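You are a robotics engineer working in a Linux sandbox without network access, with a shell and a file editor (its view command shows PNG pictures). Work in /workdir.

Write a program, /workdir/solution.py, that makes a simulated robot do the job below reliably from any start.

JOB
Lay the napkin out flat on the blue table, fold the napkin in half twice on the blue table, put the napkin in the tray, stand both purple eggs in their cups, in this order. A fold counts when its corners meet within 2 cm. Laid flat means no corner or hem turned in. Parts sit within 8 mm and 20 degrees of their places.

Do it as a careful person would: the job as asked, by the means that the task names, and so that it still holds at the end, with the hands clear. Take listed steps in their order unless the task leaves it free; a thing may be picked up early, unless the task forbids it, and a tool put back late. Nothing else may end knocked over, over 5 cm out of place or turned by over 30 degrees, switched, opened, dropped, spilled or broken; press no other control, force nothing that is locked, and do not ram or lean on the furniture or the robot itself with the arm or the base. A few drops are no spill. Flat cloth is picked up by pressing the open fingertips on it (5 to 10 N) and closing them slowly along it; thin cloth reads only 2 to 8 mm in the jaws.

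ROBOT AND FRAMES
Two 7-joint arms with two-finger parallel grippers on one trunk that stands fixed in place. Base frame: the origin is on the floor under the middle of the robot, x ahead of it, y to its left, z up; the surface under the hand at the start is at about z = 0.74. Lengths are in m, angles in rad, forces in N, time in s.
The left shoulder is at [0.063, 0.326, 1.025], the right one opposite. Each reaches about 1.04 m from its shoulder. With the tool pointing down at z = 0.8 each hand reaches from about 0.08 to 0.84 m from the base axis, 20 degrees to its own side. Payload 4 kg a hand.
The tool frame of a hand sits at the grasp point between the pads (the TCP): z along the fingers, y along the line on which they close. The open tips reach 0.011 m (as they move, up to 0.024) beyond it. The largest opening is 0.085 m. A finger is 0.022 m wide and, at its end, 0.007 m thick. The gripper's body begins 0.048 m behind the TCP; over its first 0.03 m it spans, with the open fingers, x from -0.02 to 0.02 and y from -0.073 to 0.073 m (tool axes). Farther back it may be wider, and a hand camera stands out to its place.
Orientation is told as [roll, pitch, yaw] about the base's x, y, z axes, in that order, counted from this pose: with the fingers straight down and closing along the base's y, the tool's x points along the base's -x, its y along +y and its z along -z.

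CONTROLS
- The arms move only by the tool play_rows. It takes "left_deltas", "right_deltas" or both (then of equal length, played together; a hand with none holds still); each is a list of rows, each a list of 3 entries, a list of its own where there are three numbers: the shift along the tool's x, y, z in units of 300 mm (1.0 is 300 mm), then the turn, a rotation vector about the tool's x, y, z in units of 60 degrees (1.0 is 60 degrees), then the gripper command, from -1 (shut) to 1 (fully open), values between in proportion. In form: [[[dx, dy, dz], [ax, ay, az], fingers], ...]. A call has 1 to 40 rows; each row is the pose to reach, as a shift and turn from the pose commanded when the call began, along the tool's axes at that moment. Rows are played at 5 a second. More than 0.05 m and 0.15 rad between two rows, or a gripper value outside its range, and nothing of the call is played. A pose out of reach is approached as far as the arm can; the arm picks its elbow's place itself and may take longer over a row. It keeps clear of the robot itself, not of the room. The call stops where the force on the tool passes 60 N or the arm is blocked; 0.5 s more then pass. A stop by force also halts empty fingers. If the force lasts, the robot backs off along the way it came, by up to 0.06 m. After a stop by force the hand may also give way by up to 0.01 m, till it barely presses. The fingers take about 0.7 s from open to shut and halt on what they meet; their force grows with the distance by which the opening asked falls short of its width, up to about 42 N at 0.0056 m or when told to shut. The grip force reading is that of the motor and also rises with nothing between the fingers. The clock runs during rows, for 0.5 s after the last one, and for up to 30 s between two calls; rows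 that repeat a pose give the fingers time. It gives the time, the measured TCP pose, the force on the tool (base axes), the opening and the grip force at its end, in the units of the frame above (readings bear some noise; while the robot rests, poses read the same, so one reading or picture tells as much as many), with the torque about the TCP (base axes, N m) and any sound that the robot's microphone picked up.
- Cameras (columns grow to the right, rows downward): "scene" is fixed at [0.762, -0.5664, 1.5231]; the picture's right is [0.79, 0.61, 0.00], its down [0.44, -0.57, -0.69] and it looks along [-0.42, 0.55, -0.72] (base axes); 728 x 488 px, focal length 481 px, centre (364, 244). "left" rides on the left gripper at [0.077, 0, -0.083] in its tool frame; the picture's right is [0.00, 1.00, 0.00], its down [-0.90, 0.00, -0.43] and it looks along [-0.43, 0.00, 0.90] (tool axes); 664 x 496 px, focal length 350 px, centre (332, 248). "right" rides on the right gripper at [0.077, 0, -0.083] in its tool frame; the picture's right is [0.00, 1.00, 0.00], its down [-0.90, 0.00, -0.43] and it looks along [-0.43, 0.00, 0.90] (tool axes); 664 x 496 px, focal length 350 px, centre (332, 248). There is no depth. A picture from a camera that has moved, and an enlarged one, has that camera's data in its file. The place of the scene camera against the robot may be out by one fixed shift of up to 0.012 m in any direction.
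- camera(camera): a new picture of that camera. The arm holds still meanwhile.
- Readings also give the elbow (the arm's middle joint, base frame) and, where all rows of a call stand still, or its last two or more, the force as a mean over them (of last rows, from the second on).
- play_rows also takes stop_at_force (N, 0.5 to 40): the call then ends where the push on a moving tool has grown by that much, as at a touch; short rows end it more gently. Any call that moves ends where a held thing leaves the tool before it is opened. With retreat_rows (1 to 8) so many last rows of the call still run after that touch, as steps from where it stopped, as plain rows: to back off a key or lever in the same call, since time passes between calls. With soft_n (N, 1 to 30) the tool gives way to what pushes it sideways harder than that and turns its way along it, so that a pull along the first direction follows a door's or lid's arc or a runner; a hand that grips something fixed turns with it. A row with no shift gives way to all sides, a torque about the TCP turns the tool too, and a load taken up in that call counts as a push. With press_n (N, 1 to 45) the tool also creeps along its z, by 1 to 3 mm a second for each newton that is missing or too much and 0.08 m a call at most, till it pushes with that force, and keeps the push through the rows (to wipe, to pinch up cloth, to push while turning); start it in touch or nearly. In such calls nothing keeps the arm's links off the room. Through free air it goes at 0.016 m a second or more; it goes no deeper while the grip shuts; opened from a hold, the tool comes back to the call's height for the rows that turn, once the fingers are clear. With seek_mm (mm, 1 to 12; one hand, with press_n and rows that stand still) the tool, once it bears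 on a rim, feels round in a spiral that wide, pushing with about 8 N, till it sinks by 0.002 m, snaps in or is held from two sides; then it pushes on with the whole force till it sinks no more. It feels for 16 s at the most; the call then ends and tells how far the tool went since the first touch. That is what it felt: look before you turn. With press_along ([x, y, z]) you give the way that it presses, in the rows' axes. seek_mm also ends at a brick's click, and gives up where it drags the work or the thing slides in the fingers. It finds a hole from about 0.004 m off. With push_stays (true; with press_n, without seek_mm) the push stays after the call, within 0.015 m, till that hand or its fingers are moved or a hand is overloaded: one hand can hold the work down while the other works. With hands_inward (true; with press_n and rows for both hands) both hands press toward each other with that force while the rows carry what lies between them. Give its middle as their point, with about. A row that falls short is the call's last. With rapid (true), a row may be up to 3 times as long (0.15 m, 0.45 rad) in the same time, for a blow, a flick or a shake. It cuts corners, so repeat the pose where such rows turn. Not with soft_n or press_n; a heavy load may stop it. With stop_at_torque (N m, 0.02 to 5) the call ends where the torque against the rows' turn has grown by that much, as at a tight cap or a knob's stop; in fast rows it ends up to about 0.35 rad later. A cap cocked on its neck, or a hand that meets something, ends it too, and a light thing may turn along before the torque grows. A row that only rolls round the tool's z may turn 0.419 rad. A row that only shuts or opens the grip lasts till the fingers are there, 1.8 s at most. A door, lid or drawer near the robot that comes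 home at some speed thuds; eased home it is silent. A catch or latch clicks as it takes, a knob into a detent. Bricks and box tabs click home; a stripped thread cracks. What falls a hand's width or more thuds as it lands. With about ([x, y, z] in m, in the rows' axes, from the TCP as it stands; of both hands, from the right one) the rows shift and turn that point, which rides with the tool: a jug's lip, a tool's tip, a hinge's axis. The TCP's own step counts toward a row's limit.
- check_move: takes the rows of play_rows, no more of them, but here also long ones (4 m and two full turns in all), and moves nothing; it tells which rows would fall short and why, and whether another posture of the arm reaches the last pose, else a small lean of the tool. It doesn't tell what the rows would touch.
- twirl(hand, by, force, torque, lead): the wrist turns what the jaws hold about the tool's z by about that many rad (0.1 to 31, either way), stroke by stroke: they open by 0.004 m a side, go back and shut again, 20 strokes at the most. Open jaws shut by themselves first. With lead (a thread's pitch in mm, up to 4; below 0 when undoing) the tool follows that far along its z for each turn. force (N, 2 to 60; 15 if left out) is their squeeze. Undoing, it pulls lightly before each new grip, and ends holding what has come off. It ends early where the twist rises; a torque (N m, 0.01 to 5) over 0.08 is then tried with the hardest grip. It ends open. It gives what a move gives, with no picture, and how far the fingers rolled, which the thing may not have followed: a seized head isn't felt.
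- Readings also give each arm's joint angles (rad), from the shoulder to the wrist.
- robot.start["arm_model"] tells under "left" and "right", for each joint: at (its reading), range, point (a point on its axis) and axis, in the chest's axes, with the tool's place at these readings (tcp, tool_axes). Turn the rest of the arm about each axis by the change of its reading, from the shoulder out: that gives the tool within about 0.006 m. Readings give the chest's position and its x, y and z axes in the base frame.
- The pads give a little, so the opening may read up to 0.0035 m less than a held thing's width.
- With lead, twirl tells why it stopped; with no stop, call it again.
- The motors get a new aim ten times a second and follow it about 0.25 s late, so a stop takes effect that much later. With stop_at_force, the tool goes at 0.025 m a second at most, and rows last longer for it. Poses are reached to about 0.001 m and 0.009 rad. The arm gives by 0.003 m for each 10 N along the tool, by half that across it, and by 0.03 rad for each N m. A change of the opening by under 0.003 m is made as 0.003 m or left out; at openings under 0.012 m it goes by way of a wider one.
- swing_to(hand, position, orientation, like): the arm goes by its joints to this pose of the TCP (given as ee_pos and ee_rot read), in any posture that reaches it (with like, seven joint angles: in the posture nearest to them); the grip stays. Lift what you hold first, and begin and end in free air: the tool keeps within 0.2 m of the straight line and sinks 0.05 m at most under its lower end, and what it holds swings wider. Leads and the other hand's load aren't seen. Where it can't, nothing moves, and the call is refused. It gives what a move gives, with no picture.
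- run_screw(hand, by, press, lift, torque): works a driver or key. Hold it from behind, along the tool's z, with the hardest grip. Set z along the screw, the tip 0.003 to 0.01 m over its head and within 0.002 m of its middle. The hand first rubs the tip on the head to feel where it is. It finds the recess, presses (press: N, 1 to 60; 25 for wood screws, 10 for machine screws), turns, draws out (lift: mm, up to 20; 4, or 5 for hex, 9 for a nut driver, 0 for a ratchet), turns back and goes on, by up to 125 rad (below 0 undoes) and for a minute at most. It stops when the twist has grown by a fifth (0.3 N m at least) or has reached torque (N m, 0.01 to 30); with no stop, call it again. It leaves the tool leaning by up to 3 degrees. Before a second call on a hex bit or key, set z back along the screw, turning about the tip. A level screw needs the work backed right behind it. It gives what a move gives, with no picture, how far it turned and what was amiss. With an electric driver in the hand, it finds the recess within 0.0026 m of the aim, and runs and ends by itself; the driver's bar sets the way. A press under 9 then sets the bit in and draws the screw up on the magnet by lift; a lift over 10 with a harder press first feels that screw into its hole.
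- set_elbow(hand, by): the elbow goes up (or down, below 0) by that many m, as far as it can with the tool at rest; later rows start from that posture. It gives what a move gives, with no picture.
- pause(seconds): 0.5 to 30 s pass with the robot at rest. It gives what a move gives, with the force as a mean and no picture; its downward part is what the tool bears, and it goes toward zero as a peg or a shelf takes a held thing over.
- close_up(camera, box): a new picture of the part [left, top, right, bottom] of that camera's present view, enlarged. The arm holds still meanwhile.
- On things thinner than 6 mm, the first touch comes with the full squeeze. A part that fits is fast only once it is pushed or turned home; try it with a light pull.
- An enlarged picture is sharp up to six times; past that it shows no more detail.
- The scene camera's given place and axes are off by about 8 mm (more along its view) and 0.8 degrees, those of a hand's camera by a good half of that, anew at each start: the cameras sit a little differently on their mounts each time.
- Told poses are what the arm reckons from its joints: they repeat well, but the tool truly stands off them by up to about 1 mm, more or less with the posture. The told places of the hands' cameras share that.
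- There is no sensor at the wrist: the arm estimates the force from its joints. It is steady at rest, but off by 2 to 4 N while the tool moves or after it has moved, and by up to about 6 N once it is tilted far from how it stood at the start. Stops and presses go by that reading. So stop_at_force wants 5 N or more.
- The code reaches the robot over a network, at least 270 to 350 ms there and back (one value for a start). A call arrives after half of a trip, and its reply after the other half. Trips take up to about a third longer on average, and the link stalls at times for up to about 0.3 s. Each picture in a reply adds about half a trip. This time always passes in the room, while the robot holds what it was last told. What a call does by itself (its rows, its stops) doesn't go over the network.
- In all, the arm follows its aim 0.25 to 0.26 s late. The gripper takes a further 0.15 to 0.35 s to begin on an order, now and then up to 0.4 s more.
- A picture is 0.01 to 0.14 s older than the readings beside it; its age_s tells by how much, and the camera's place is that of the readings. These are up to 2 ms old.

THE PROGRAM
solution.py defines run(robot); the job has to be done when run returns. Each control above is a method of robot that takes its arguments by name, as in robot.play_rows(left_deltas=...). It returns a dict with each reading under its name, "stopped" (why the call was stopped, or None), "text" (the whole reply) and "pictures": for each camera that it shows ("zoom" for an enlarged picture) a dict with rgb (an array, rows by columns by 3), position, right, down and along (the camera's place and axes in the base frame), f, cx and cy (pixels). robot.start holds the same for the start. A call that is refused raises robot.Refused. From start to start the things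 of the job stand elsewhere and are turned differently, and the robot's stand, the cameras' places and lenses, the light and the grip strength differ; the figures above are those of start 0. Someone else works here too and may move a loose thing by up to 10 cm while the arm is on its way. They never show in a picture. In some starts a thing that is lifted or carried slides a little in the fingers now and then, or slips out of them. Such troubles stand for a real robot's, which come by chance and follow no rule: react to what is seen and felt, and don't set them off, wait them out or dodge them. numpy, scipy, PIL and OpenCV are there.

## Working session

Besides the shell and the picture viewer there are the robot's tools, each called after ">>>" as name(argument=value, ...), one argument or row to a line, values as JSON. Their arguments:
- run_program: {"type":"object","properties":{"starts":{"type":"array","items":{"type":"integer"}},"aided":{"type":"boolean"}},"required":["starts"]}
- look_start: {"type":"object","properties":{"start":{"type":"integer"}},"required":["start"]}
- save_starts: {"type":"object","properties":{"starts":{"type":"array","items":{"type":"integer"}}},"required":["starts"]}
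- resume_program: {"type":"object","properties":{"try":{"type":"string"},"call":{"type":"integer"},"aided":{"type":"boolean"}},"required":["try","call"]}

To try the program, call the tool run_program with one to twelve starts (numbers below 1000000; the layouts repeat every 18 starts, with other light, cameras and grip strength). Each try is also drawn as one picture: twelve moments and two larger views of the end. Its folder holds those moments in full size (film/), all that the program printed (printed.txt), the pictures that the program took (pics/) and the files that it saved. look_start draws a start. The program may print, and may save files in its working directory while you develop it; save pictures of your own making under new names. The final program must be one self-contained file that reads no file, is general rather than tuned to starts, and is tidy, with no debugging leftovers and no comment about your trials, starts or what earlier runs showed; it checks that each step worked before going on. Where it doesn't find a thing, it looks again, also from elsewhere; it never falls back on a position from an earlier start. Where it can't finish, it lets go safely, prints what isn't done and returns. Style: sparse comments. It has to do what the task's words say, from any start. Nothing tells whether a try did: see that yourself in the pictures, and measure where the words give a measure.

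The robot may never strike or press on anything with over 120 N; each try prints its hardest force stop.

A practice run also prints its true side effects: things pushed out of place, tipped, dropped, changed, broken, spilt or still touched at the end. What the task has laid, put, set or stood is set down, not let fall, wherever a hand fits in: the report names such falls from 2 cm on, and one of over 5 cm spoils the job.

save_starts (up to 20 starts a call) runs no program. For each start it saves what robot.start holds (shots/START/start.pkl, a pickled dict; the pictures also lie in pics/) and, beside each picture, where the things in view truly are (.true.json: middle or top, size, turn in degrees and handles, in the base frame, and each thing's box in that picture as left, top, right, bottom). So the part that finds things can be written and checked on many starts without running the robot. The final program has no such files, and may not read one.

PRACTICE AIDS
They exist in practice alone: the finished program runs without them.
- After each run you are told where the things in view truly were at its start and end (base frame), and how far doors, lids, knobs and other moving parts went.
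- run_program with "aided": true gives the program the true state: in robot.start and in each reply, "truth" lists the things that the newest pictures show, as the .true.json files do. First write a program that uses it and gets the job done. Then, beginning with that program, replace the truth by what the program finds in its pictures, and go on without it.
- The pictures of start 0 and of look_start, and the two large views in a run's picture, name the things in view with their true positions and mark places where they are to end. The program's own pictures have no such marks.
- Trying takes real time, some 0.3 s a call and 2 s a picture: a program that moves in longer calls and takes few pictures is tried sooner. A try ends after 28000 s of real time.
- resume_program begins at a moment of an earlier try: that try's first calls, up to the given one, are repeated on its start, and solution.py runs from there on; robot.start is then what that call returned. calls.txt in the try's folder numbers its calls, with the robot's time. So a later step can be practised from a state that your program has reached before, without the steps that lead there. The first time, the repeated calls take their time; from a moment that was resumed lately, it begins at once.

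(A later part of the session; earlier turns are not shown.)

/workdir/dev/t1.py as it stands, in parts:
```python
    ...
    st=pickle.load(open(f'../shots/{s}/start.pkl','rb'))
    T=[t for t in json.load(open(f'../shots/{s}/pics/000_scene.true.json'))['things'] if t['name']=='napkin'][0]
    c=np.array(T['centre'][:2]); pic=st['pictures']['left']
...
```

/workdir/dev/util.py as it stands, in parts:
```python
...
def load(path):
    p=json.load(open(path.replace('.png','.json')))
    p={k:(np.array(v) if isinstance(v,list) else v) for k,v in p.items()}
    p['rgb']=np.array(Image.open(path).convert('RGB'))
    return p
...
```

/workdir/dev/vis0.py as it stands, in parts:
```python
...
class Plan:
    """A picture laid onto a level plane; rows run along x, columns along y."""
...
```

```bash
cd /workdir/dev; cat e7.py; echo ------------; cat e10.py
```

```text
STARTS = [0, 1, 2, 3, 4, 5, 6, 7, 10, 12, 14, 16]


def main(robot):
    sid = IDS[min(IDS, key=lambda k: abs(k - robot.start["left_ee_pos"][0]))]
    order = STARTS.index(sid)
    A = Arms(robot)
    tray = [t for t in robot.start["truth"] if t["name"] == "breakfast tray"][0]["top"]
    xn, y0 = tray[0] - 0.195 + 0.06, tray[1] + 0.37
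    S = {"left": 1, "right": -1}

    def look(tag, y=y0):
        up = {h: in_reach(h, A.at[h].but(tip=v3(A.at[h].tip, max(A.at[h].tip[2], 0.86)))) for h in HANDS}
        A.go(up, {"left": pose([xn + 0.04, y, 1.12], PI, OPEN, (-0.35, 0)), "right": pose([0.42, y - 0.40, 1.0], A.at["right"].yaw, 0.04)})
        A.shot("left"); T = nap(A.seen); c = np.array(T["own_corners"])
        log(tag, A.reply["time"], T["lies_open"], "top", T["top_z"], [round(dist(c[i], c[j]) * 1000) for i, j in ((0, 1), (1, 2), (2, 3), (3, 0), (0, 2), (1, 3))], T["centre"])
        return T, c[:, :2]

    def pinch(G, force=7, shift=None):
        G = {h: in_reach(h, G[h], heading(G[h].yaw)) for h in G}
        G = {h: g.moved(v3(-0.008 * unit(g.lean) * min(1, np.linalg.norm(g.lean) / 0.15), 0.011 * math.sin(np.linalg.norm(g.lean)))) for h, g in G.items()}
        A.go({h: G[h].back(0.09) for h in G}, ({h: G[h].back(0.005) for h in G}, 0.03))
        now = dict(A.at)
        sh = v3((0, 0) if shift is None else shift)
        rows = [now] * 5 + [{h: now[h].but(width=now[h].width * f).moved(sh * (1 - f)) for h in G} for f in (0.87, 0.74, 0.61, 0.48, 0.35, 0, 0, 0)]
        A.play(rows, press_n=force)
        log("  pinch", [(round(float(A.at[h].tip[2]), 4), np.round(A.at[h].lean, 2).tolist(), round(A.at[h].yaw, 2), A.width(h)) for h in HANDS])
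        return {h: A.at[h] for h in G}

    def held(mid, way, half, z, yaws, lean=(0, 0)):
        s = perp(heading(way))
        return {h: in_reach(h, pose(v3(mid + S[h] * s * half, z), yaws[h], 0, S[h] * s * lean[h == "right"])) for h in HANDS}

    def let_go(w):
        now = dict(A.at)
        A.play([{h: now[h].but(width=w) for h in HANDS}] * 2)
        A.go(({h: A.at[h].back(0.06) for h in HANDS}, 0.02))

    A.swing("right", pose([0.45, -0.28, 1.02], PI, OPEN))
    A.swing("left", pose([0.45, 0.22, 1.02], PI, OPEN))
    T = nap(robot.start); c = np.array(T["own_corners"])[:, :2]
    sgn = -1
    for cyc in range(4):
        sgn, ks = (-1, (1, 0)) if cyc and T["lies_open"] > 0.7 and sgn == 1 else (1, (2, 3))
        diag = sgn == 1 or order % 3 == 2
        a = 0.028 if cyc == 0 else (0.035, 0.05)[order % 2] + 0.01 * diag
        back = 0.025 * ((order // 2 + cyc // 2) % 2)
        more = 0.04 * ((order // 4 + cyc) % 2)
        G, Y, out = {}, {}, {}
        for i, (h, k) in enumerate(zip(HANDS, ks)):
            inw = unit(np.array(T["centre"][:2]) - c[k])
            if diag:
                P, d, dfin = c[k] + a * inw, inw, unit([-sgn, -S[h]])
            else:
                e = unit(c[ks[1 - i]] - c[k]); d = perp(e) * np.sign(perp(e) @ inw); dfin = np.array([-sgn, 0])
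                P = c[k] + a * d + 0.02 * e
            turn = wrap(angle(dfin) - angle(d))
            y = fit_yaw(h, P, angle(d) - PI / 2, turn)
            G[h], Y[h], out[h] = pose(v3(P, TABLE + 0.001), y, 0.042 if cyc == 0 else 0.05), y + turn, v3(-dfin)
        pinch(G)
        if min(A.width(h) for h in HANDS) > 0.0008:
            half = SIDE / 2 - (a * 0.71 + 0.015 if diag else 0.025)
            xin = a * 0.71 + 0.015 if diag else a + 0.01
            xe = xn + SIDE - xin if sgn > 0 else xn + xin
            xs = xe - sgn * 0.35
            at = lambda x, z: held(np.array([x, y0]), 0, half, z, Y)
            A.go({h: in_reach(h, A.at[h].moved(0.05 * UP)) for h in HANDS}, (at(xs + sgn * 0.08, 1.11), 0.04), (at(xs, 1.085), 0.03))
            end = at(xe, 0.745)
            end = {h: in_reach(h, pose(end[h].tip - out[h] * back, Y[h], 0), heading(Y[h])) for h in HANDS}
            end = {h: p.moved(UP * 0.011 * math.sin(np.linalg.norm(p.lean))) for h, p in end.items()}
            A.go((at(xe - sgn * 0.02, 0.79), 0.025), ({h: end[h].moved(out[h] * back + 0.033 * UP) for h in HANDS}, 0.02), (end, 0.012))
            log("  held", [A.width(h) for h in HANDS])
            now = dict(A.at)
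            rows = [now] * 4 + [{h: now[h].but(width=OPEN * f).moved(out[h] * 0.042 * f) for h in HANDS} for f in np.linspace(0.15, 1, 9)]
            rows += between(rows[-1], {h: rows[-1][h].moved(out[h] * more) for h in HANDS}, 0.008) + []
            A.play(rows + rows[-1:], press_n=6)
            A.go(({h: A.at[h].back(0.06) for h in HANDS}, 0.03))
        else:
            let_go(0.05)
        T, c = look(f"flat{cyc} sgn={sgn} diag={diag} a={a:.3f} back={back} more={more}")
        if cyc and T["lies_open"] > 0.93 and min(dist(c[i], c[i - 1]) for i in range(4)) > 0.338:
            break
    if T["lies_open"] < 0.85:
        return

    def carry(G, length, mid, way, lean, floor=TABLE, inset=0.0, top=None):
        s = unit((G["left"].tip - G["right"].tip)[:2])
        turn = wrap(angle(perp(heading(way))) - angle(s), PI)
        half = dist(G["left"].tip, G["right"].tip) / 2 - 0.001
        m0 = (G["left"].tip + G["right"].tip)[:2] / 2
        fwd = heading(way); w0 = angle(s) - PI / 2
        at = lambda m, t, z: held(m, w0 + turn * t, half, z, {h: G[h].yaw + turn * t for h in HANDS}, lean)
        top = top or floor + length + 0.01
        start = mid - fwd * (length + inset)
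        A.go((at(m0, 0, top), 0.025), *[(at(m0 + (start - m0) * t, t, top), 0.025) for t in (0.25, 0.5, 0.75, 1)])
        log("  hang", [A.width(h) for h in HANDS])
        A.shot("left")
        A.go((at(start, 1, floor + length + 0.01), 0.02), (at(mid - fwd * 0.03, 1, floor + 0.025), 0.018), (at(mid, 1, floor + 0.01), 0.012))
        let_go(0.025)

    rot = 1.0
    centre = np.array([xn + 0.17, y0 - 0.02])
    e = {"left": (c[1] + c[2]) / 2, "right": (c[0] + c[3]) / 2}
    s = unit(e["left"] - e["right"])
    G = pinch({h: pose(v3(e[h] - S[h] * s * 0.018, TABLE + 0.001), fit_yaw(h, e[h], angle(S[h] * s), 0, 2 * PI), 0.05) for h in HANDS})
    if min(A.width(h) for h in HANDS) < 0.0008:
        return
    carry(G, SIDE / 2, centre - heading(rot) * SIDE / 4, rot + PI, (0, 0), inset=0.02)
    T, c = look("fold1")
    a, b = (c[1] + c[2]) / 2, (c[0] + c[3]) / 2
    m = (a + b) / 2; n = perp(unit(a - b)); n *= np.sign(n @ (np.array(T["centre"][:2]) - m))
    P = {"left": m + n * 0.025, "right": m + n * (SIDE / 2 - 0.016)}
    lean = (0.1, 0.32)
    G = pinch({h: pose(v3(P[h], TABLE + 0.001), fit_yaw(h, P[h], angle(n), 0, 2 * PI), (0.05, 0.065)[order % 2], -S[h] * n * lean[h == "right"]) for h in HANDS})
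    if min(A.width(h) for h in HANDS) < 0.0008:
        return
    carry(G, SIDE / 2, np.array([xn + 0.08, y0 - 0.1]), PI, lean, inset=0.02)
    T, c = look("fold2")
    cen = np.array(T["centre"][:2])
    xc = c[:, 0].mean() - 0.172
    P = {h: np.array([xc + 0.01 + 0.005 * (order % 3), cen[1] + S[h] * 0.068]) for h in HANDS}
    G = pinch({h: pose(v3(P[h], TABLE + 0.001), 1.5 * PI, 0.06, (0, S[h] * lean[h == "right"])) for h in HANDS}, shift=np.array([0.03, 0]) * (order // 3 % 2))
    if min(A.width(h) for h in HANDS) < 0.0008:
        return
    carry(G, SIDE / 2 - 0.02, np.array([tray[0] - 0.075, tray[1]]), PI, lean, 0.745, top=0.96)
    T, c = look(f"tray at {order % 3} shift={order // 3 % 2} goal {tray}", tray[1] + 0.1)
------------
def main(robot):
    A = Arms(robot)
    S = {"left": 1, "right": -1}
    A.shot("left"); T = nap(A.seen); c = np.array(T["own_corners"])[:, :2]
    home = dict(A.at)
    a, b = (c[0] + c[3]) / 2, (c[1] + c[2]) / 2
    u = unit(b - a); n = perp(u); n *= np.sign(n @ (np.array(T["centre"][:2]) - (a + b) / 2))
    def truth(tag, cam="left"):
        A.shot(cam); T = nap(A.seen); c = np.array(T["own_corners"])
        q = np.stack([(c[:, :2] - b) @ u, (c[:, :2] - b) @ n, c[:, 2] - TABLE], 1)
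        log(tag, np.round(q * 1000).astype(int).tolist(), "spread", round(1000 * max(dist(p, q) for p in c for q in c)), [A.width(h) for h in HANDS])
        return T, c[:, :2]
    truth("start")
    lean = {"left": 0.1, "right": 0.3}
    W = 0.043
    side = {"left": 0.016, "right": 0.156}
    def at(h, p, z, w, tilt=0.0):
        return pose(v3(p + n * (side[h] + S[h] * 0.008 * min(1, lean[h] / 0.15)), z + 0.011 * math.sin(lean[h])), fit_yaw(h, p, angle(n), 0, 2 * PI), w, -S[h] * n * lean[h] - u * tilt)
    G = {h: at(h, a + u * 0.017, TABLE + 0.001, W) for h in HANDS}
    A.go({h: G[h].back(0.09) for h in G}, ({h: G[h].back(0.005) for h in G}, 0.03))
    now = dict(A.at)
    A.play([now] * 5 + [{h: now[h].but(width=W * f).moved(v3(u) * W / 2 * (1 - f)) for h in G} for f in (0.87, 0.74, 0.61, 0.48, 0.35, 0, 0, 0)], press_n=7)
    truth("pinched")
    p0, p1 = a + u * 0.038, b - u * 0.038
    A.go(*[({h: at(h, p0 + (p1 - p0) * t, TABLE + z, 0) for h in HANDS}, 0.02) for t, z in ((0.08, 0.04), (0.25, 0.09), (0.5, 0.11), (0.75, 0.085), (0.9, 0.045))])
    T, c = truth("near")
    p1 = (c[1] + c[2]) / 2 - u * 0.040
    A.go(({h: at(h, p1, TABLE + 0.010, 0) for h in HANDS}, 0.015))
    truth("carried")
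    A.play([{h: A.at[h].but(width=OPEN) for h in HANDS}] * 3)
    truth("opened"); A.shot("right")
    G = {h: at(h, p1 - u * 0.020, TABLE + 0.004, 0, 0.06) for h in HANDS}
    A.go(({h: A.at[h].moved(0.035 * UP) for h in HANDS}, 0.02), ({h: G[h].moved(0.04 * UP) for h in HANDS}, 0.02, 5), (G, 0.015))
    now = dict(A.at)
    A.play([now] * 4 + [{h: now[h].but(width=OPEN * f).moved(v3(u) * 0.042 * f) for h in HANDS} for f in list(np.linspace(0.15, 1, 12)) + [1, 1]], press_n=6)
    truth("swept"); A.shot("right")
    A.go(({h: A.at[h].back(0.08) for h in HANDS}, 0.02), home)
    T, c = truth("end")
    tray = np.array([0.452, -0.18])
    h = "right"
    cen = np.array(T["centre"][:2]); W = 0.05
    P = cen - u * (0.088 - 0.018)
    G = pose(v3(P, TABLE + 0.001), fit_yaw(h, P, angle(n), 0, 2 * PI), W)
    A.go({"left": home["left"].moved([0, 0.2, 0]), h: G.back(0.12)}); A.go(({h: G.back(0.005)}, 0.03))
    now = A.at[h]
    A.play([{h: now}] * 5 + [{h: now.but(width=W * f).moved(v3(u) * W / 2 * (1 - f))} for f in (0.87, 0.74, 0.61, 0.48, 0.35, 0, 0, 0)], press_n=7)
    truth("pinch4", "right")
    g = A.at[h]; turn = wrap(-PI / 2 - angle(-u))
    A.go(({h: g.but(tip=v3((tray[0], tray[1] + 0.22), 0.765), yaw=g.yaw + turn)}, 0.012, 12))
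    truth("turned", "scene")
    g = A.at[h]
    A.go(({h: g.but(tip=v3((tray[0], tray[1] + 0.17), 0.80))}, 0.015), ({h: g.but(tip=v3((tray[0], tray[1] + 0.05), 0.80))}, 0.015))
    truth("over", "scene")
    A.go(({h: g.but(tip=v3((tray[0], tray[1] - 0.02), 0.765))}, 0.015), ({h: g.but(tip=v3((tray[0], tray[1] - 0.05), 0.753))}, 0.015))
    A.play([{h: A.at[h].but(width=0.06)}] * 3)
    A.go({h: A.at[h].but(tip=v3(tray, 0.95))})
    truth("tray", "right")
```

View /workdir/start0/pics/000_scene.png

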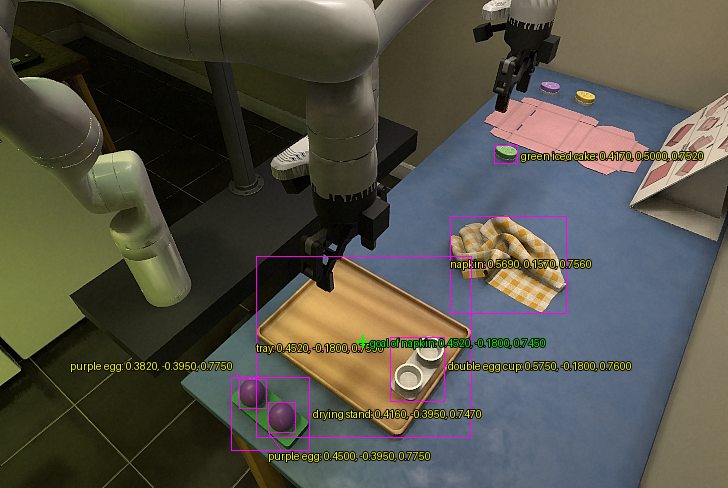

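View /workdir/start0/pics/000_left.png

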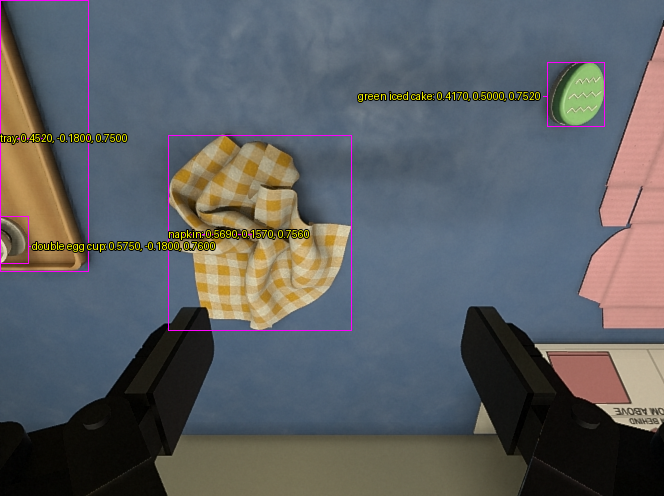

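View /workdir/start0/pics/000_right.png

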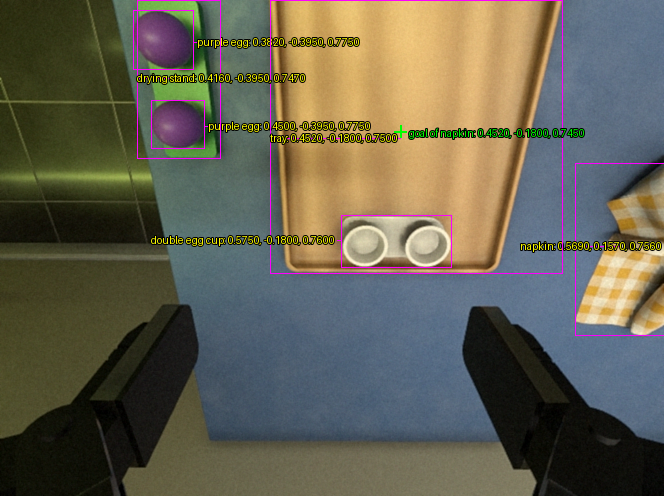

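```bash
cd /workdir/dev; cat mont.py crop.py tops.py util.py mock.py ids.py stack.py t2.py; python -c "
import json
d=json.load(open('../shots/0/pics/000_scene.true.json'))
for t in d['things']: print(t)
"; ls ../runs/010_start0 ../runs/010_start0/pics; cat ../runs/010_start0/pics/*_left.json | head -30
```

```text
import sys
from PIL import Image, ImageDraw
def mont(out, files, cols=2, scale=1.0):
    ims=[Image.open(f).convert('RGB') for f in files]
    w=int(max(i.width for i in ims)*scale); h=int(max(i.height for i in ims)*scale)
    rows=(len(ims)+cols-1)//cols
    M=Image.new('RGB',(w*cols,h*rows))
    for k,(i,f) in enumerate(zip(ims,files)):
        i=i.resize((int(i.width*scale),int(i.height*scale)),Image.LANCZOS)
        ImageDraw.Draw(i).text((3,3),'/'.join(f.split('/')[-3:]).replace('pics/',''),fill=(255,0,0))
        M.paste(i,((k%cols)*w,(k//cols)*h))
    M.save(out)
if __name__=='__main__':
    mont(sys.argv[1],sys.argv[4:],int(sys.argv[2]),float(sys.argv[3]))
import sys,glob
from PIL import Image, ImageDraw
# crop.py out cols box files
out,cols,box=sys.argv[1],int(sys.argv[2]),eval(sys.argv[3]); fs=sys.argv[4:]
w,h=box[2]-box[0],box[3]-box[1]; sc=box[4] if len(box)>4 else 1
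w,h=int(w*sc),int(h*sc)
M=Image.new('RGB',(w*cols,h*((len(fs)+cols-1)//cols)))
for k,f in enumerate(fs):
    i=Image.open(f).convert('RGB').crop(box[:4]).point(lambda v:255*(v/255)**0.75).resize((w,h),Image.LANCZOS)
    ImageDraw.Draw(i).text((2,2),f.replace('runs/','').replace('pics/','').replace('start','s').replace('.png',''),fill=(255,0,0))
    M.paste(i,((k%cols)*w,(k//cols)*h))
M.save(out)
# tops.py out cols res files : top-down views centred on the napkin
import sys
from util import *
from PIL import ImageDraw
out,cols,res=sys.argv[1],int(sys.argv[2]),float(sys.argv[3]); tiles=[]
span=0.44
fs=sys.argv[4:]
if fs[0].replace('.','').isdigit(): span=float(fs[0]); fs=fs[1:]
n=int(span/res)
for f in fs:
    try:
        p=load(f); c=p['position']
        big=rect(p,c[0]-0.35,c[0]+0.5,c[1]-0.45,c[1]+0.45,0.002).astype('f4')
        wm=(big[...,0]-big[...,2])/(big[...,0]+big[...,2]+8)
        sd=np.sqrt(np.maximum(cv2.blur(wm*wm,(11,11))-cv2.blur(wm,(11,11))**2,0))
        w=cv2.morphologyEx(((sd>0.1)&(cv2.blur(wm,(11,11))>0.1)&(cv2.blur(big.max(-1),(11,11))>90)).astype('u1'),cv2.MORPH_OPEN,np.ones((15,15),'u1'))
        k,lab,st,cen=cv2.connectedComponentsWithStats(w)
        i=1+np.argmax(st[1:,4])
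        x=c[0]+0.5-(st[i,1]+st[i,3]/2)*0.002; y=c[1]+0.45-(st[i,0]+st[i,2]/2)*0.002
        im=Image.fromarray(rect(p,x-span/2-0.01,x+span/2,y-span/2-0.01,y+span/2,res)[:n,:n])
    except Exception as e:
        im=Image.new('RGB',(n,n))
    ImageDraw.Draw(im).text((2,2),f.replace('../runs/','').replace('pics/','').replace('.png',''),fill=(255,0,0))
    tiles.append(np.array(im))
while len(tiles)%cols: tiles.append(tiles[0]*0)
Image.fromarray(np.vstack([np.hstack(tiles[i:i+cols]) for i in range(0,len(tiles),cols)])).save(out)
import json, glob, numpy as np, cv2
from PIL import Image
def load(path):
    p=json.load(open(path.replace('.png','.json')))
    p={k:(np.array(v) if isinstance(v,list) else v) for k,v in p.items()}
    p['rgb']=np.array(Image.open(path).convert('RGB'))
    return p
def rect(p,x0,x1,y0,y1,res=0.001,z=0.741):
    xs=np.arange(x1,x0,-res); ys=np.arange(y1,y0,-res)
    X,Y=np.meshgrid(xs,ys,indexing='ij')
    d=np.stack([X,Y,np.full_like(X,z)],-1)-p['position']
    w=d@p['along']
    u=(d@p['right'])/w*p['f']+p['cx']-0.5; v=(d@p['down'])/w*p['f']+p['cy']-0.5
    return cv2.remap(p['rgb'],u.astype('f4'),v.astype('f4'),cv2.INTER_CUBIC)
import pickle, json, sys, os, runpy, numpy as np, math
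from scipy.spatial.transform import Rotation as Rot
F=np.diag([-1.,1,-1])
class Robot:
    class Refused(Exception): pass
    def __init__(s,n):
        s.start=pickle.load(open(f'/workdir/shots/{n}/start.pkl','rb'))
        s.truth=sum((json.load(open(f'/workdir/shots/{n}/pics/000_{c}.true.json'))['things'] for c in ('scene','right')),[])
        s.start['truth']=s.truth; s.r=dict(s.start); s.n=0
    def play_rows(s,**k):
        for h in ('left','right'):
            rows=k.get(h+'_deltas')
            if not rows: continue
            assert len(rows)<=40
            R=Rot.from_euler('xyz',s.r[h+'_ee_rot']).as_matrix()@F; p=np.array(s.r[h+'_ee_pos']); q0,Q0=p,R
            for d,a,g in rows:
                q=p+R@np.array(d)*0.3; Q=R@Rot.from_rotvec(np.array(a)*math.pi/3).as_matrix()
                assert np.linalg.norm(q-q0)<0.05 and Rot.from_matrix(Q0.T@Q).magnitude()<0.15
                q0,Q0=q,Q
            s.r[h+'_ee_pos']=q.tolist(); s.r[h+'_ee_rot']=Rot.from_matrix(Q@F).as_euler('xyz').tolist(); s.r[h+'_gripper_width']=max(0.002,(g+1)/2*0.085)
        s.r['time']+=len(rows or k['left_deltas'])*0.2+0.9
        return dict(s.r)
    def swing_to(s,hand,position,orientation,like=None):
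        s.r[hand+'_ee_pos']=position; s.r[hand+'_ee_rot']=orientation; return dict(s.r)
    def camera(s,camera):
        T=[t for t in s.truth if t['name']=='napkin'][0]; s.n+=1
        T.update(own_corners=[[.3,0,.74],[.3,.35,.74],[.65,.35,.74],[.65,0,.74]],lies_open=0.95,centre=[.475,.175,.74])
        return dict(pictures={camera:s.start['pictures'][camera]},truth=s.truth)
    def close_up(s,camera,box): return dict(pictures={'zoom':s.start['pictures'][camera]},truth=s.truth)
os.chdir('/tmp'); open('log.txt','w')
runpy.run_path('/workdir/solution.py')['run'](Robot(int(sys.argv[1])))
print(open('log.txt').read()[-int(sys.argv[2]):])
IDS = {0.4801: 0, 0.4424: 1, 0.5073: 2, 0.5342: 3, 0.4969: 4, 0.4972: 5, 0.4214: 6, 0.4389: 7, 0.5307: 8, 0.4503: 9, 0.4653: 10, 0.4111: 11, 0.504: 12, 0.476: 13, 0.4333: 14, 0.5033: 15, 0.448: 16, 0.5254: 17}
from PIL import Image
a=Image.open('/workdir/w/m.png');b=Image.open('/workdir/w/m2.png');M=Image.new('RGB',(max(a.width,b.width),a.height+b.height));M.paste(a,(0,0));M.paste(b,(0,a.height));M.save('/workdir/w/m.png')
from util import *
import pickle
from scipy.spatial.transform import Rotation as Rot
F=np.diag([-1.,1,-1]); tiles=[]
for s in range(18):
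    st=pickle.load(open(f'../shots/{s}/start.pkl','rb'))
    tr=[t for c in ('scene','right') for t in json.load(open(f'../shots/{s}/pics/000_{c}.true.json'))['things'] if t['name']=='breakfast tray'][0]['top']
    p=st['pictures']['left']; R=Rot.from_euler('xyz',st['left_ee_rot']).as_matrix()@F
    print(s,tr[:2],'f',round(p['f'],1),np.round(R.T@(np.array(p['position'])-st['left_ee_pos']),4),np.round(R.T@np.array(p['along']),3),np.round(st['pictures']['scene']['position'],2))
    if s<12:
        im=Image.fromarray(p['rgb']).crop((120,260,280,420)).resize((256,256),Image.BICUBIC).point(lambda v:255*(v/255)**0.6)
        tiles.append(np.array(im))
Image.fromarray(np.vstack([np.hstack(tiles[i:i+6]) for i in range(0,12,6)])).save('../w/m.png')
{'name': 'napkin', 'centre': [0.569, 0.157, 0.756], 'corners': [[0.464, 0.123, 0.749], [0.7, 0.075, 0.741], [0.671, 0.231, 0.741], [0.565, 0.277, 0.741]], 'top_z': 0.798, 'own_corners': [[0.532, 0.149, 0.741], [0.465, 0.186, 0.754], [0.565, 0.277, 0.741], [0.7, 0.075, 0.741]], 'lies_open': 0.31, 'box': [450, 216, 566, 313]}
{'name': 'blue table', 'top': [0.597, 0.298, 0.74], 'size': [1.476, 0.68], 'yaw': 90.0}
{'name': 'breakfast tray', 'top': [0.452, -0.18, 0.745], 'size': [0.238, 0.318], 'yaw': -90.0}
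{'name': 'purple egg', 'centre': [0.382, -0.395, 0.775], 'size': [0.043, 0.043, 0.055], 'yaw': 90.0, 'tilt': 0, 'foot_top_z': [0.747, 0.803], 'box': [239, 379, 266, 408]}
{'name': 'purple egg', 'centre': [0.45, -0.395, 0.775], 'size': [0.043, 0.043, 0.055], 'yaw': 90.0, 'tilt': 0, 'foot_top_z': [0.747, 0.803], 'box': [268, 402, 295, 432]}
{'name': 'tray', 'centre': [0.452, -0.18, 0.75], 'size': [0.25, 0.33, 0.02], 'yaw': -90.0, 'tilt': 0, 'foot_top_z': [0.74, 0.76], 'box': [256, 256, 471, 437]}
{'name': 'double egg cup', 'centre': [0.575, -0.18, 0.76], 'size': [0.12, 0.052, 0.03], 'yaw': 90.0, 'tilt': 0, 'foot_top_z': [0.745, 0.775], 'box': [390, 337, 444, 401]}
{'name': 'drying stand', 'centre': [0.416, -0.395, 0.747], 'size': [0.136, 0.052, 0.014], 'yaw': 180.0, 'tilt': 0, 'foot_top_z': [0.74, 0.754], 'box': [231, 377, 309, 450]}
{'name': 'green iced cake', 'centre': [0.417, 0.5, 0.752], 'size': [0.059, 0.043, 0.025], 'yaw': -175.0, 'tilt': 0, 'foot_top_z': [0.74, 0.765], 'box': [494, 145, 517, 163]}
../runs/010_start0:
calls.txt
film
film.png
log.txt
pics
printed.txt
solution.py

../runs/010_start0/pics:
000_left.json
000_left.png
000_right.json
000_right.png
000_scene.json
000_scene.png
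015_left.json
015_left.png
027_left.json
027_left.png
039_left.json
039_left.png
050_left.json
050_left.png
055_left.json
055_left.png
061_left.json
061_left.png
067_left.json
067_left.png
073_left.json
073_left.png
078_left.json
078_left.png
084_left.json
084_left.png
{"position": [0.4028, 0.2565, 1.1392], "right": [-0.001, 1.0, 0.0005], "down": [0.9025, 0.0007, 0.4308], "along": [0.4308, 0.0009, -0.9025], "f": 350.0, "cx": 332.0, "cy": 248.0, "age_s": 0.045}{"position": [0.3908, 0.1891, 1.2448], "right": [-0.0029, -1.0, -0.0064], "down": [-0.9956, 0.0023, 0.094], "along": [-0.094, 0.0067, -0.9955], "f": 350.0, "cx": 332.0, "cy": 248.0, "age_s": 0.05}{"position": [0.3938, 0.1908, 1.2475], "right": [-0.0034, -1.0, -0.0036], "down": [-0.9952, 0.003, 0.0979], "along": [-0.0979, 0.0039, -0.9952], "f": 350.0, "cx": 332.0, "cy": 248.0, "age_s": 0.028}{"position": [0.3911, 0.1882, 1.2473], "right": [-0.0005, -1.0, -0.0089], "down": [-0.9956, -0.0003, 0.0936], "along": [-0.0936, 0.0089, -0.9956], "f": 350.0, "cx": 332.0, "cy": 248.0, "age_s": 0.025}{"position": [0.3915, 0.1906, 1.2477], "right": [-0.0031, -1.0, -0.0023], "down": [-0.9957, 0.0029, 0.0928], "along": [-0.0928, 0.0025, -0.9957], "f": 350.0, "cx": 332.0, "cy": 248.0, "age_s": 0.054}{"position": [0.4824, 0.3035, 1.0329], "right": [-0.5428, -0.8398, 0.0032], "down": [-0.7563, 0.4905, 0.433], "along": [-0.3652, 0.2327, -0.9014], "f": 350.0, "cx": 332.0, "cy": 248.0, "age_s": 0.034}{"position": [0.3941, 0.1926, 1.2466], "right": [-0.0051, -1.0, 0.0037], "down": [-0.9946, 0.0055, 0.1034], "along": [-0.1034, -0.0031, -0.9946], "f": 350.0, "cx": 332.0, "cy": 248.0, "age_s": 0.048}{"position": [0.5943, 0.2379, 1.0226], "right": [1.0, -0.007, -0.0059], "down": [-0.0029, -0.8557, 0.5176], "along": [-0.0087, -0.5175, -0.8557],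 "f": 350.0, "cx": 332.0, "cy": 248.0, "age_s": 0.031}{"position": [0.3936, 0.191, 1.2455], "right": [0.0023, -1.0, -0.0026], "down": [-0.995, -0.0025, 0.1004], "along": [-0.1004, 0.0023, -0.995], "f": 350.0, "cx": 332.0, "cy": 248.0, "age_s": 0.036}{"position": [0.5339, -0.0297, 1.0571], "right": [1.0, 0.0017, -0.0009], "down": [0.002, -0.8572, 0.5151], "along": [0.0002, -0.5151, -0.8572], "f": 350.0, "cx": 332.0, "cy": 248.0, "age_s": 0.04}{"position": [0.3923, -0.0793, 1.2455], "right": [0.0022, -1.0, -0.0025], "down": [-0.9956, -0.0024, 0.0932], "along": [-0.0932, 0.0022, -0.9956], "f": 350.0, "cx": 332.0, "cy": 248.0, "age_s": 0.024}
```

```bash
cd /workdir/dev; python tops.py ../w/m.png 6 0.0018 0.5 ../runs/010_start{0,1,2,3,4,5}/pics/015_left.png ../runs/010_start{0,1,2,3,4,5}/pics/027_left.png ../runs/010_start{6,7,10,12,14,16}/pics/015_left.png ../runs/010_start{6,7,10,12,14,16}/pics/027_left.png; grep -h -E "^(flat|fold1)" ../runs/010_start*/log.txt | cut -c1-130
```

```text
flat0 sgn=1 diag=True a=0.028 back=0.0 more=0.0 54.7 0.96 top 0.755 [352, 317, 353, 355, 484, 490] [0.517, 0.181, 0.741]
flat1 sgn=-1 diag=False a=0.035 back=0.0 more=0.04 85.0 0.9 top 0.766 [326, 321, 352, 350, 490, 462] [0.464, 0.196, 0.742]
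flat2 sgn=1 diag=True a=0.045 back=0.025 more=0.0 114.1 0.95 top 0.768 [349, 301, 338, 329, 466, 465] [0.502, 0.175, 0.742]
flat3 sgn=-1 diag=False a=0.035 back=0.025 more=0.04 149.0 0.9 top 0.756 [349, 350, 342, 289, 458, 481] [0.458, 0.184, 0.742]
fold1 175.4 0.52 top 0.756 [356, 23, 347, 39, 334, 369] [0.474, 0.164, 0.742]
flat0 sgn=1 diag=True a=0.028 back=0.0 more=0.0 34.2 0.33 top 0.791 [104, 114, 265, 155, 166, 252] [0.592, 0.152, 0.755]
flat1 sgn=1 diag=True a=0.060 back=0.0 more=0.04 65.3 0.38 top 0.783 [101, 154, 324, 190, 164, 288] [0.584, 0.105, 0.751]
flat2 sgn=1 diag=True a=0.060 back=0.025 more=0.0 98.2 0.74 top 0.775 [318, 281, 321, 215, 391, 415] [0.519, 0.111, 0.745]
flat3 sgn=-1 diag=False a=0.050 back=0.025 more=0.04 132.7 0.7 top 0.775 [304, 292, 342, 243, 391, 443] [0.433, 0.108, 0.745]
flat0 sgn=1 diag=True a=0.028 back=0.0 more=0.0 49.0 0.91 top 0.761 [348, 300, 354, 342, 467, 483] [0.477, 0.261, 0.742]
flat1 sgn=-1 diag=True a=0.045 back=0.0 more=0.04 79.1 0.98 top 0.752 [352, 343, 350, 343, 495, 487] [0.444, 0.241, 0.741]
fold1 113.0 0.5 top 0.755 [356, 7, 354, 7, 360, 350] [0.429, 0.214, 0.742]
flat0 sgn=1 diag=True a=0.028 back=0.0 more=0.0 52.4 0.93 top 0.759 [342, 341, 324, 345, 476, 479] [0.485, 0.232, 0.742]
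flat1 sgn=-1 diag=False a=0.050 back=0.0 more=0.04 86.5 0.82 top 0.763 [334, 260, 328, 295, 446, 417] [0.453, 0.192, 0.743]
flat2 sgn=1 diag=True a=0.060 back=0.025 more=0.0 116.1 0.83 top 0.77 [229, 332, 334, 343, 469, 399] [0.455, 0.2, 0.743]
flat3 sgn=-1 diag=False a=0.050 back=0.025 more=0.04 150.6 0.6 top 0.792 [285, 239, 324, 246, 416, 358] [0.472, 0.189, 0.747]
flat0 sgn=1 diag=True a=0.028 back=0.025 more=0.0 46.0 0.87 top 0.764 [348, 314, 322, 321, 457, 465] [0.469, 0.159, 0.742]
flat1 sgn=-1 diag=False a=0.035 back=0.025 more=0.04 79.6 0.88 top 0.769 [337, 316, 351, 342, 489, 462] [0.409, 0.139, 0.743]
flat2 sgn=1 diag=True a=0.045 back=0.0 more=0.0 112.7 0.99 top 0.749 [352, 347, 354, 350, 495, 497] [0.455, 0.139, 0.741]
fold1 145.2 0.5 top 0.757 [357, 12, 353, 4, 357, 353] [0.426, 0.111, 0.742]
flat0 sgn=1 diag=True a=0.028 back=0.025 more=0.0 51.4 0.93 top 0.767 [349, 321, 329, 307, 482, 441] [0.46, 0.09, 0.742]
flat1 sgn=-1 diag=True a=0.060 back=0.025 more=0.04 68.9 0.92 top 0.767 [344, 319, 330, 302, 475, 440] [0.456, 0.092, 0.742]
flat2 sgn=1 diag=True a=0.060 back=0.0 more=0.0 91.4 0.91 top 0.761 [344, 303, 336, 314, 471, 447] [0.463, 0.095, 0.742]
flat3 sgn=-1 diag=True a=0.060 back=0.0 more=0.04 111.0 0.91 top 0.762 [328, 314, 339, 304, 476, 432] [0.458, 0.103, 0.742]
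fold1 143.6 0.51 top 0.754 [346, 36, 341, 31, 371, 316] [0.423, 0.061, 0.742]
flat0 sgn=1 diag=True a=0.028 back=0.025 more=0.0 46.6 0.83 top 0.774 [344, 285, 309, 299, 443, 433] [0.474, 0.166, 0.743]
flat1 sgn=-1 diag=True a=0.045 back=0.025 more=0.04 68.6 0.86 top 0.773 [341, 282, 308, 304, 448, 424] [0.467, 0.166, 0.743]
flat2 sgn=1 diag=True a=0.045 back=0.0 more=0.0 101.8 0.9 top 0.767 [343, 316, 327, 339, 463, 474] [0.48, 0.15, 0.742]
flat3 sgn=-1 diag=True a=0.045 back=0.0 more=0.04 133.8 0.87 top 0.768 [329, 315, 332, 278, 438, 449] [0.487, 0.156, 0.743]
fold1 163.5 0.53 top 0.755 [350, 28, 346, 56, 326, 370] [0.428, 0.107, 0.742]
flat0 sgn=1 diag=True a=0.028 back=0.025 more=0.0 46.6 0.77 top 0.776 [344, 232, 341, 280, 398, 453] [0.64, 0.263, 0.745]
flat1 sgn=-1 diag=False a=0.050 back=0.025 more=0.04 82.4 0.81 top 0.768 [343, 323, 348, 215, 413, 456] [0.552, 0.206, 0.743]
flat2 sgn=1 diag=True a=0.060 back=0.0 more=0.0 103.4 0.79 top 0.768 [341, 323, 339, 212, 399, 457] [0.558, 0.206, 0.744]
flat3 sgn=-1 diag=False a=0.050 back=0.0 more=0.04 137.0 0.67 top 0.763 [340, 334, 349, 133, 229, 453] [0.481, 0.224, 0.743]
flat0 sgn=1 diag=True a=0.028 back=0.0 more=0.04 47.4 0.94 top 0.763 [347, 304, 348, 339, 463, 483] [0.542, 0.241, 0.741]
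flat1 sgn=-1 diag=True a=0.060 back=0.0 more=0.0 77.7 0.44 top 0.797 [225, 205, 315, 180, 310, 345] [0.61, 0.325, 0.752]
flat2 sgn=1 diag=True a=0.060 back=0.025 more=0.04 112.0 0.92 top 0.755 [346, 348, 311, 312, 482, 448] [0.493, 0.241, 0.742]
flat3 sgn=-1 diag=True a=0.060 back=0.025 more=0.0 129.2 0.92 top 0.761 [336, 328, 317, 301, 469, 436] [0.484, 0.249, 0.742]
fold1 160.9 0.49 top 0.764 [351, 37, 344, 32, 373, 321] [0.473, 0.199, 0.743]
flat0 sgn=1 diag=True a=0.028 back=0.025 more=0.04 48.9 0.97 top 0.756 [345, 344, 347, 336, 500, 470] [0.585, 0.138, 0.741]
flat1 sgn=-1 diag=False a=0.035 back=0.025 more=0.0 83.5 0.89 top 0.765 [338, 327, 346, 302, 473, 456] [0.541, 0.142, 0.743]
flat2 sgn=1 diag=True a=0.045 back=0.0 more=0.04 114.7 0.98 top 0.747 [344, 353, 353, 344, 499, 487] [0.556, 0.137, 0.741]
fold1 147.6 0.51 top 0.753 [353, 12, 355, 13, 365, 343] [0.532, 0.111, 0.741]
flat0 sgn=1 diag=True a=0.028 back=0.025 more=0.04 48.6 0.85 top 0.758 [347, 252, 343, 346, 441, 467] [0.581, 0.15, 0.742]
flat1 sgn=-1 diag=False a=0.050 back=0.025 more=0.0 83.0 0.88 top 0.763 [328, 344, 341, 307, 472, 461] [0.507, 0.138, 0.742]
flat2 sgn=1 diag=True a=0.060 back=0.0 more=0.04 103.0 0.86 top 0.76 [336, 308, 332, 307, 455, 454] [0.517, 0.129, 0.743]
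flat3 sgn=-1 diag=False a=0.050 back=0.0 more=0.0 136.6 0.89 top 0.762 [328, 334, 336, 256, 429, 455] [0.469, 0.167, 0.742]
fold1 167.4 0.52 top 0.755 [336, 12, 342, 50, 335, 342] [0.526, 0.109, 0.742]
```

View /workdir/w/m.png

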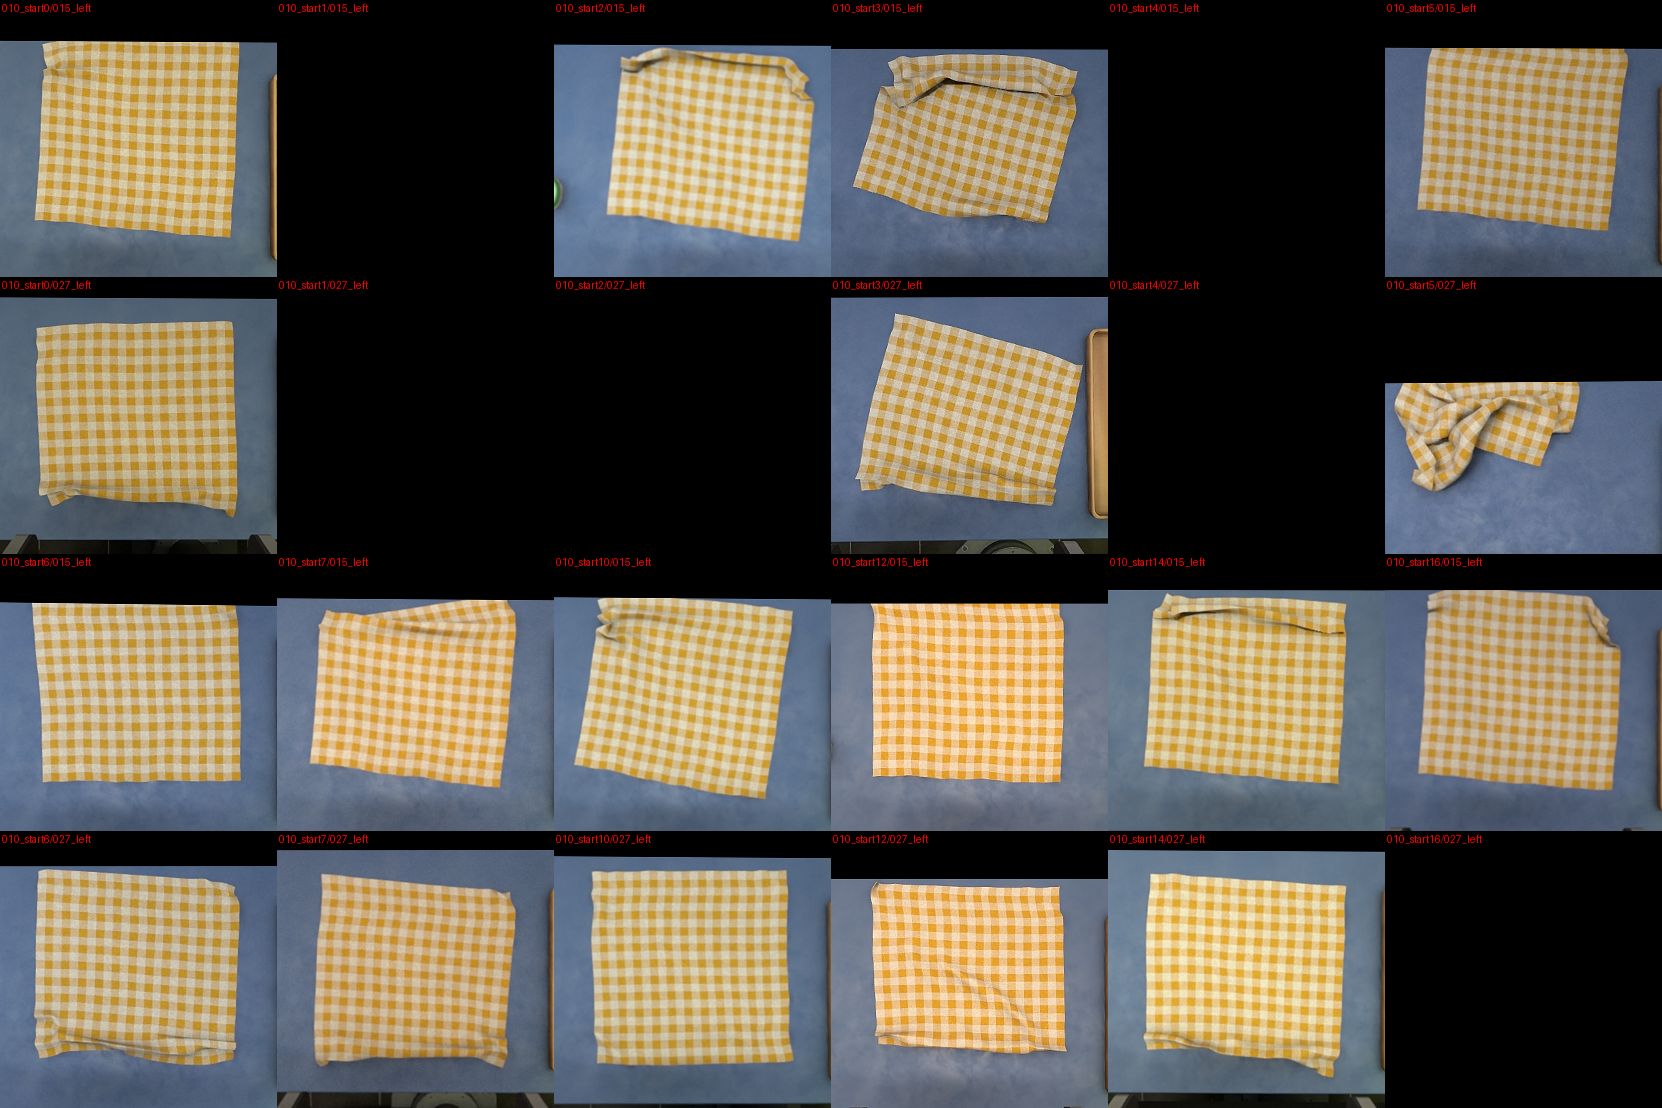

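```bash
cd /workdir/dev; cat > t3.py <<'E'
import math, pickle, json, sys
import numpy as np, cv2
from scipy import ndimage
from PIL import Image
exec(open('vis0.py').read())
tiles=[]
for s in range(18):
    st=pickle.load(open(f'../shots/{s}/start.pkl','rb'))
    T=[t for t in json.load(open(f'../shots/{s}/pics/000_scene.true.json'))['things'] if t['name']=='napkin'][0]
    c=np.array(T['centre'][:2]); pic=st['pictures']['left']
    pl=Plan(pic,c-[0.14,0.14],c+[0.18,0.14],0.741)
    im=np.ascontiguousarray(pl.rgb[:320,:280][::-1,::-1])
    for j,q in enumerate(T['own_corners']):
        rc=(np.array(q[:2])-pl.lo)/pl.res
        P=(int(279-rc[1]),int(319-rc[0]))
        cv2.circle(im,P,3,(255,0,0),-1); cv2.putText(im,f"{j}:{(q[2]-.74)*1000:.0f}",(P[0]+3,P[1]),0,0.45,(255,0,0),1)
    cv2.putText(im,f"{s} {c[0]:.2f} {c[1]:.2f}",(2,12),0,0.45,(255,255,255),1)
    tiles.append(im)
Image.fromarray(np.vstack([np.hstack(tiles[i:i+6]) for i in (0,6,12)])).save('../w/m.png')
E
python t3.py
```

```text
(no output)
```

View /workdir/w/m.png

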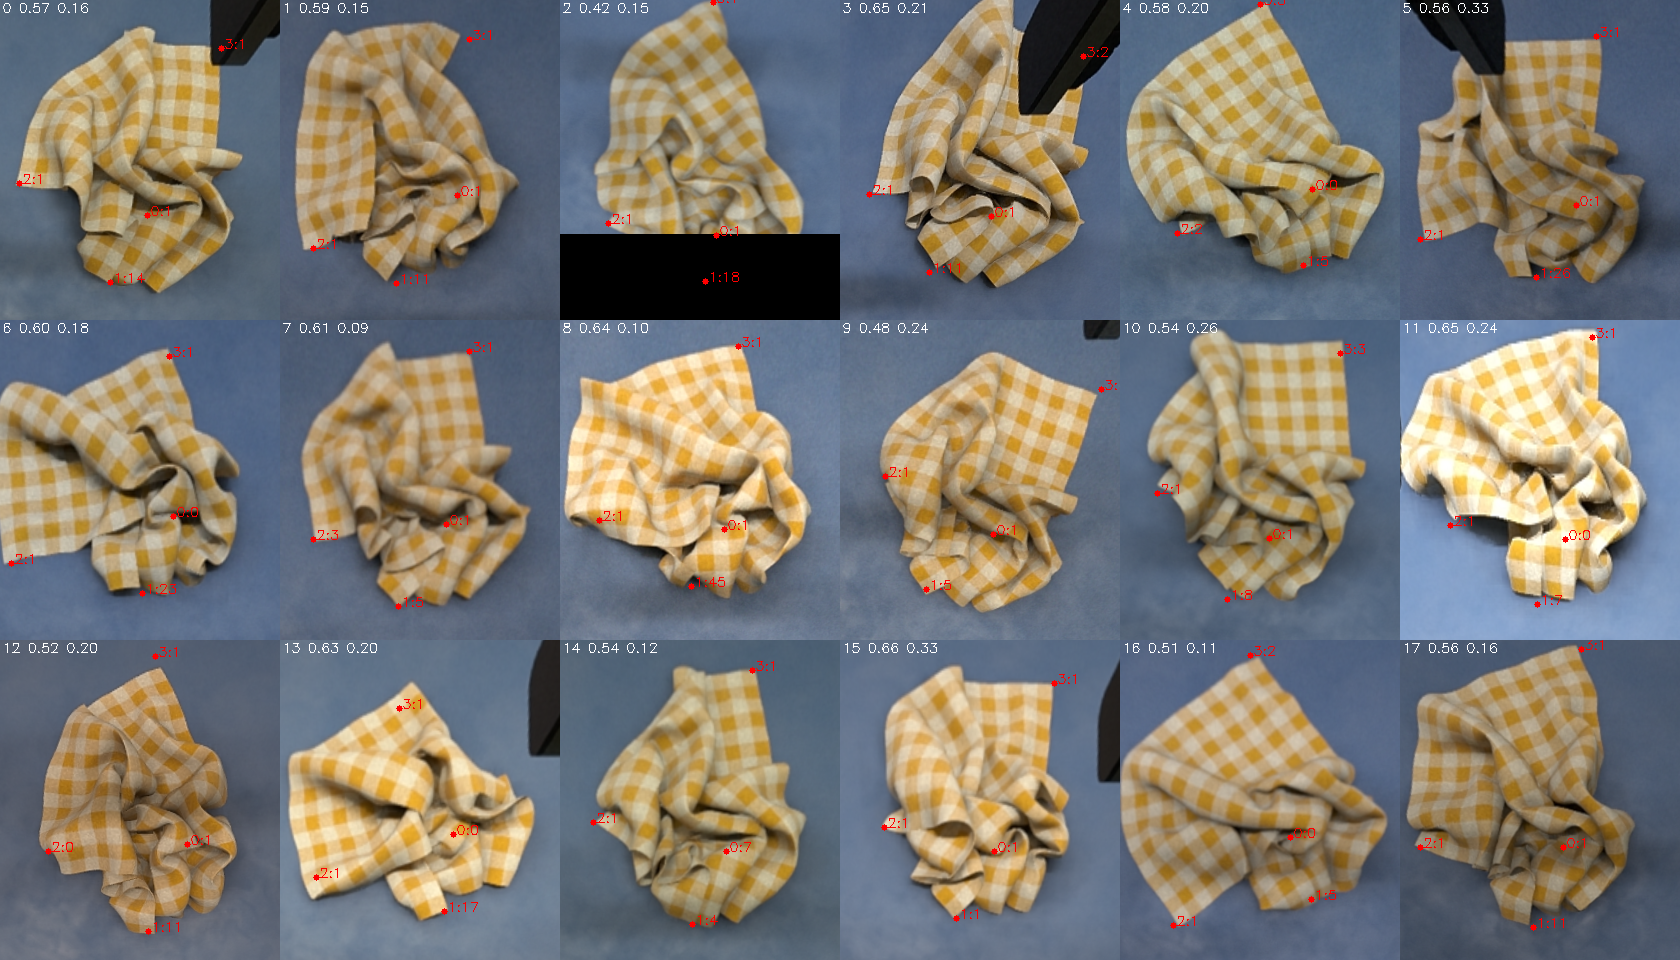

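```bash
cd /workdir/dev; cat > t4.py <<'E'
import math, pickle, json, sys
import numpy as np, cv2
from scipy import ndimage
from PIL import Image
exec(open('vis0.py').read())
tiles=[]
for s in range(18):
    st=pickle.load(open(f'../shots/{s}/start.pkl','rb'))
    T=[t for c in ('scene','right') for t in json.load(open(f'../shots/{s}/pics/000_{c}.true.json'))['things'] if t['name']=='double egg cup'][0]
    c=np.array(T['centre'][:2]); pic=st['pictures']['right']
    if s in (0,5,9): print(T)
    pl=Plan(pic,c-[0.055,0.085],c+[0.055,0.085],0.775,0.0006)
    im=np.ascontiguousarray(pl.rgb[:180,:280][::-1,::-1])
    cv2.putText(im,f"{s} {T['yaw']}",(2,12),0,0.45,(255,0,0),1)
    tiles.append(im)
Image.fromarray(np.vstack([np.hstack(tiles[i:i+6]) for i in (0,6,12)])).save('../w/m.png')
E
python t4.py; python mont.py ../w/m2.png 6 0.42 ../shots/{0,1,2,3,4,5,6,7,8,9,10,11,12,13,14,15,16,17}/pics/000_right.png; python stack.py
```

```text
{'name': 'double egg cup', 'centre': [0.575, -0.18, 0.76], 'size': [0.12, 0.052, 0.03], 'yaw': 90.0, 'tilt': 0, 'foot_top_z': [0.745, 0.775], 'box': [390, 337, 444, 401]}Traceback (most recent call last):
  File "/workdir/dev/t4.py", line 9, in <module>
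    T=[t for c in ('scene','right') for t in json.load(open(f'../shots/{s}/pics/000_{c}.true.json'))['things'] if t['name']=='double egg cup'][0]
      ~~~~~~~~~~~~~~~~~~~~~~~~~~~~~~~~~~~~~~~~~~~~~~~~~~~~~~~~~~~~~~~~~~~~~~~~~~~~~~~~~~~~~~~~~~~~~~~~~~~~~~~~~~~~~~~~~~~~~~~~~~~~~~~~~~~~~~~~^^^
IndexError: list index out of range
```

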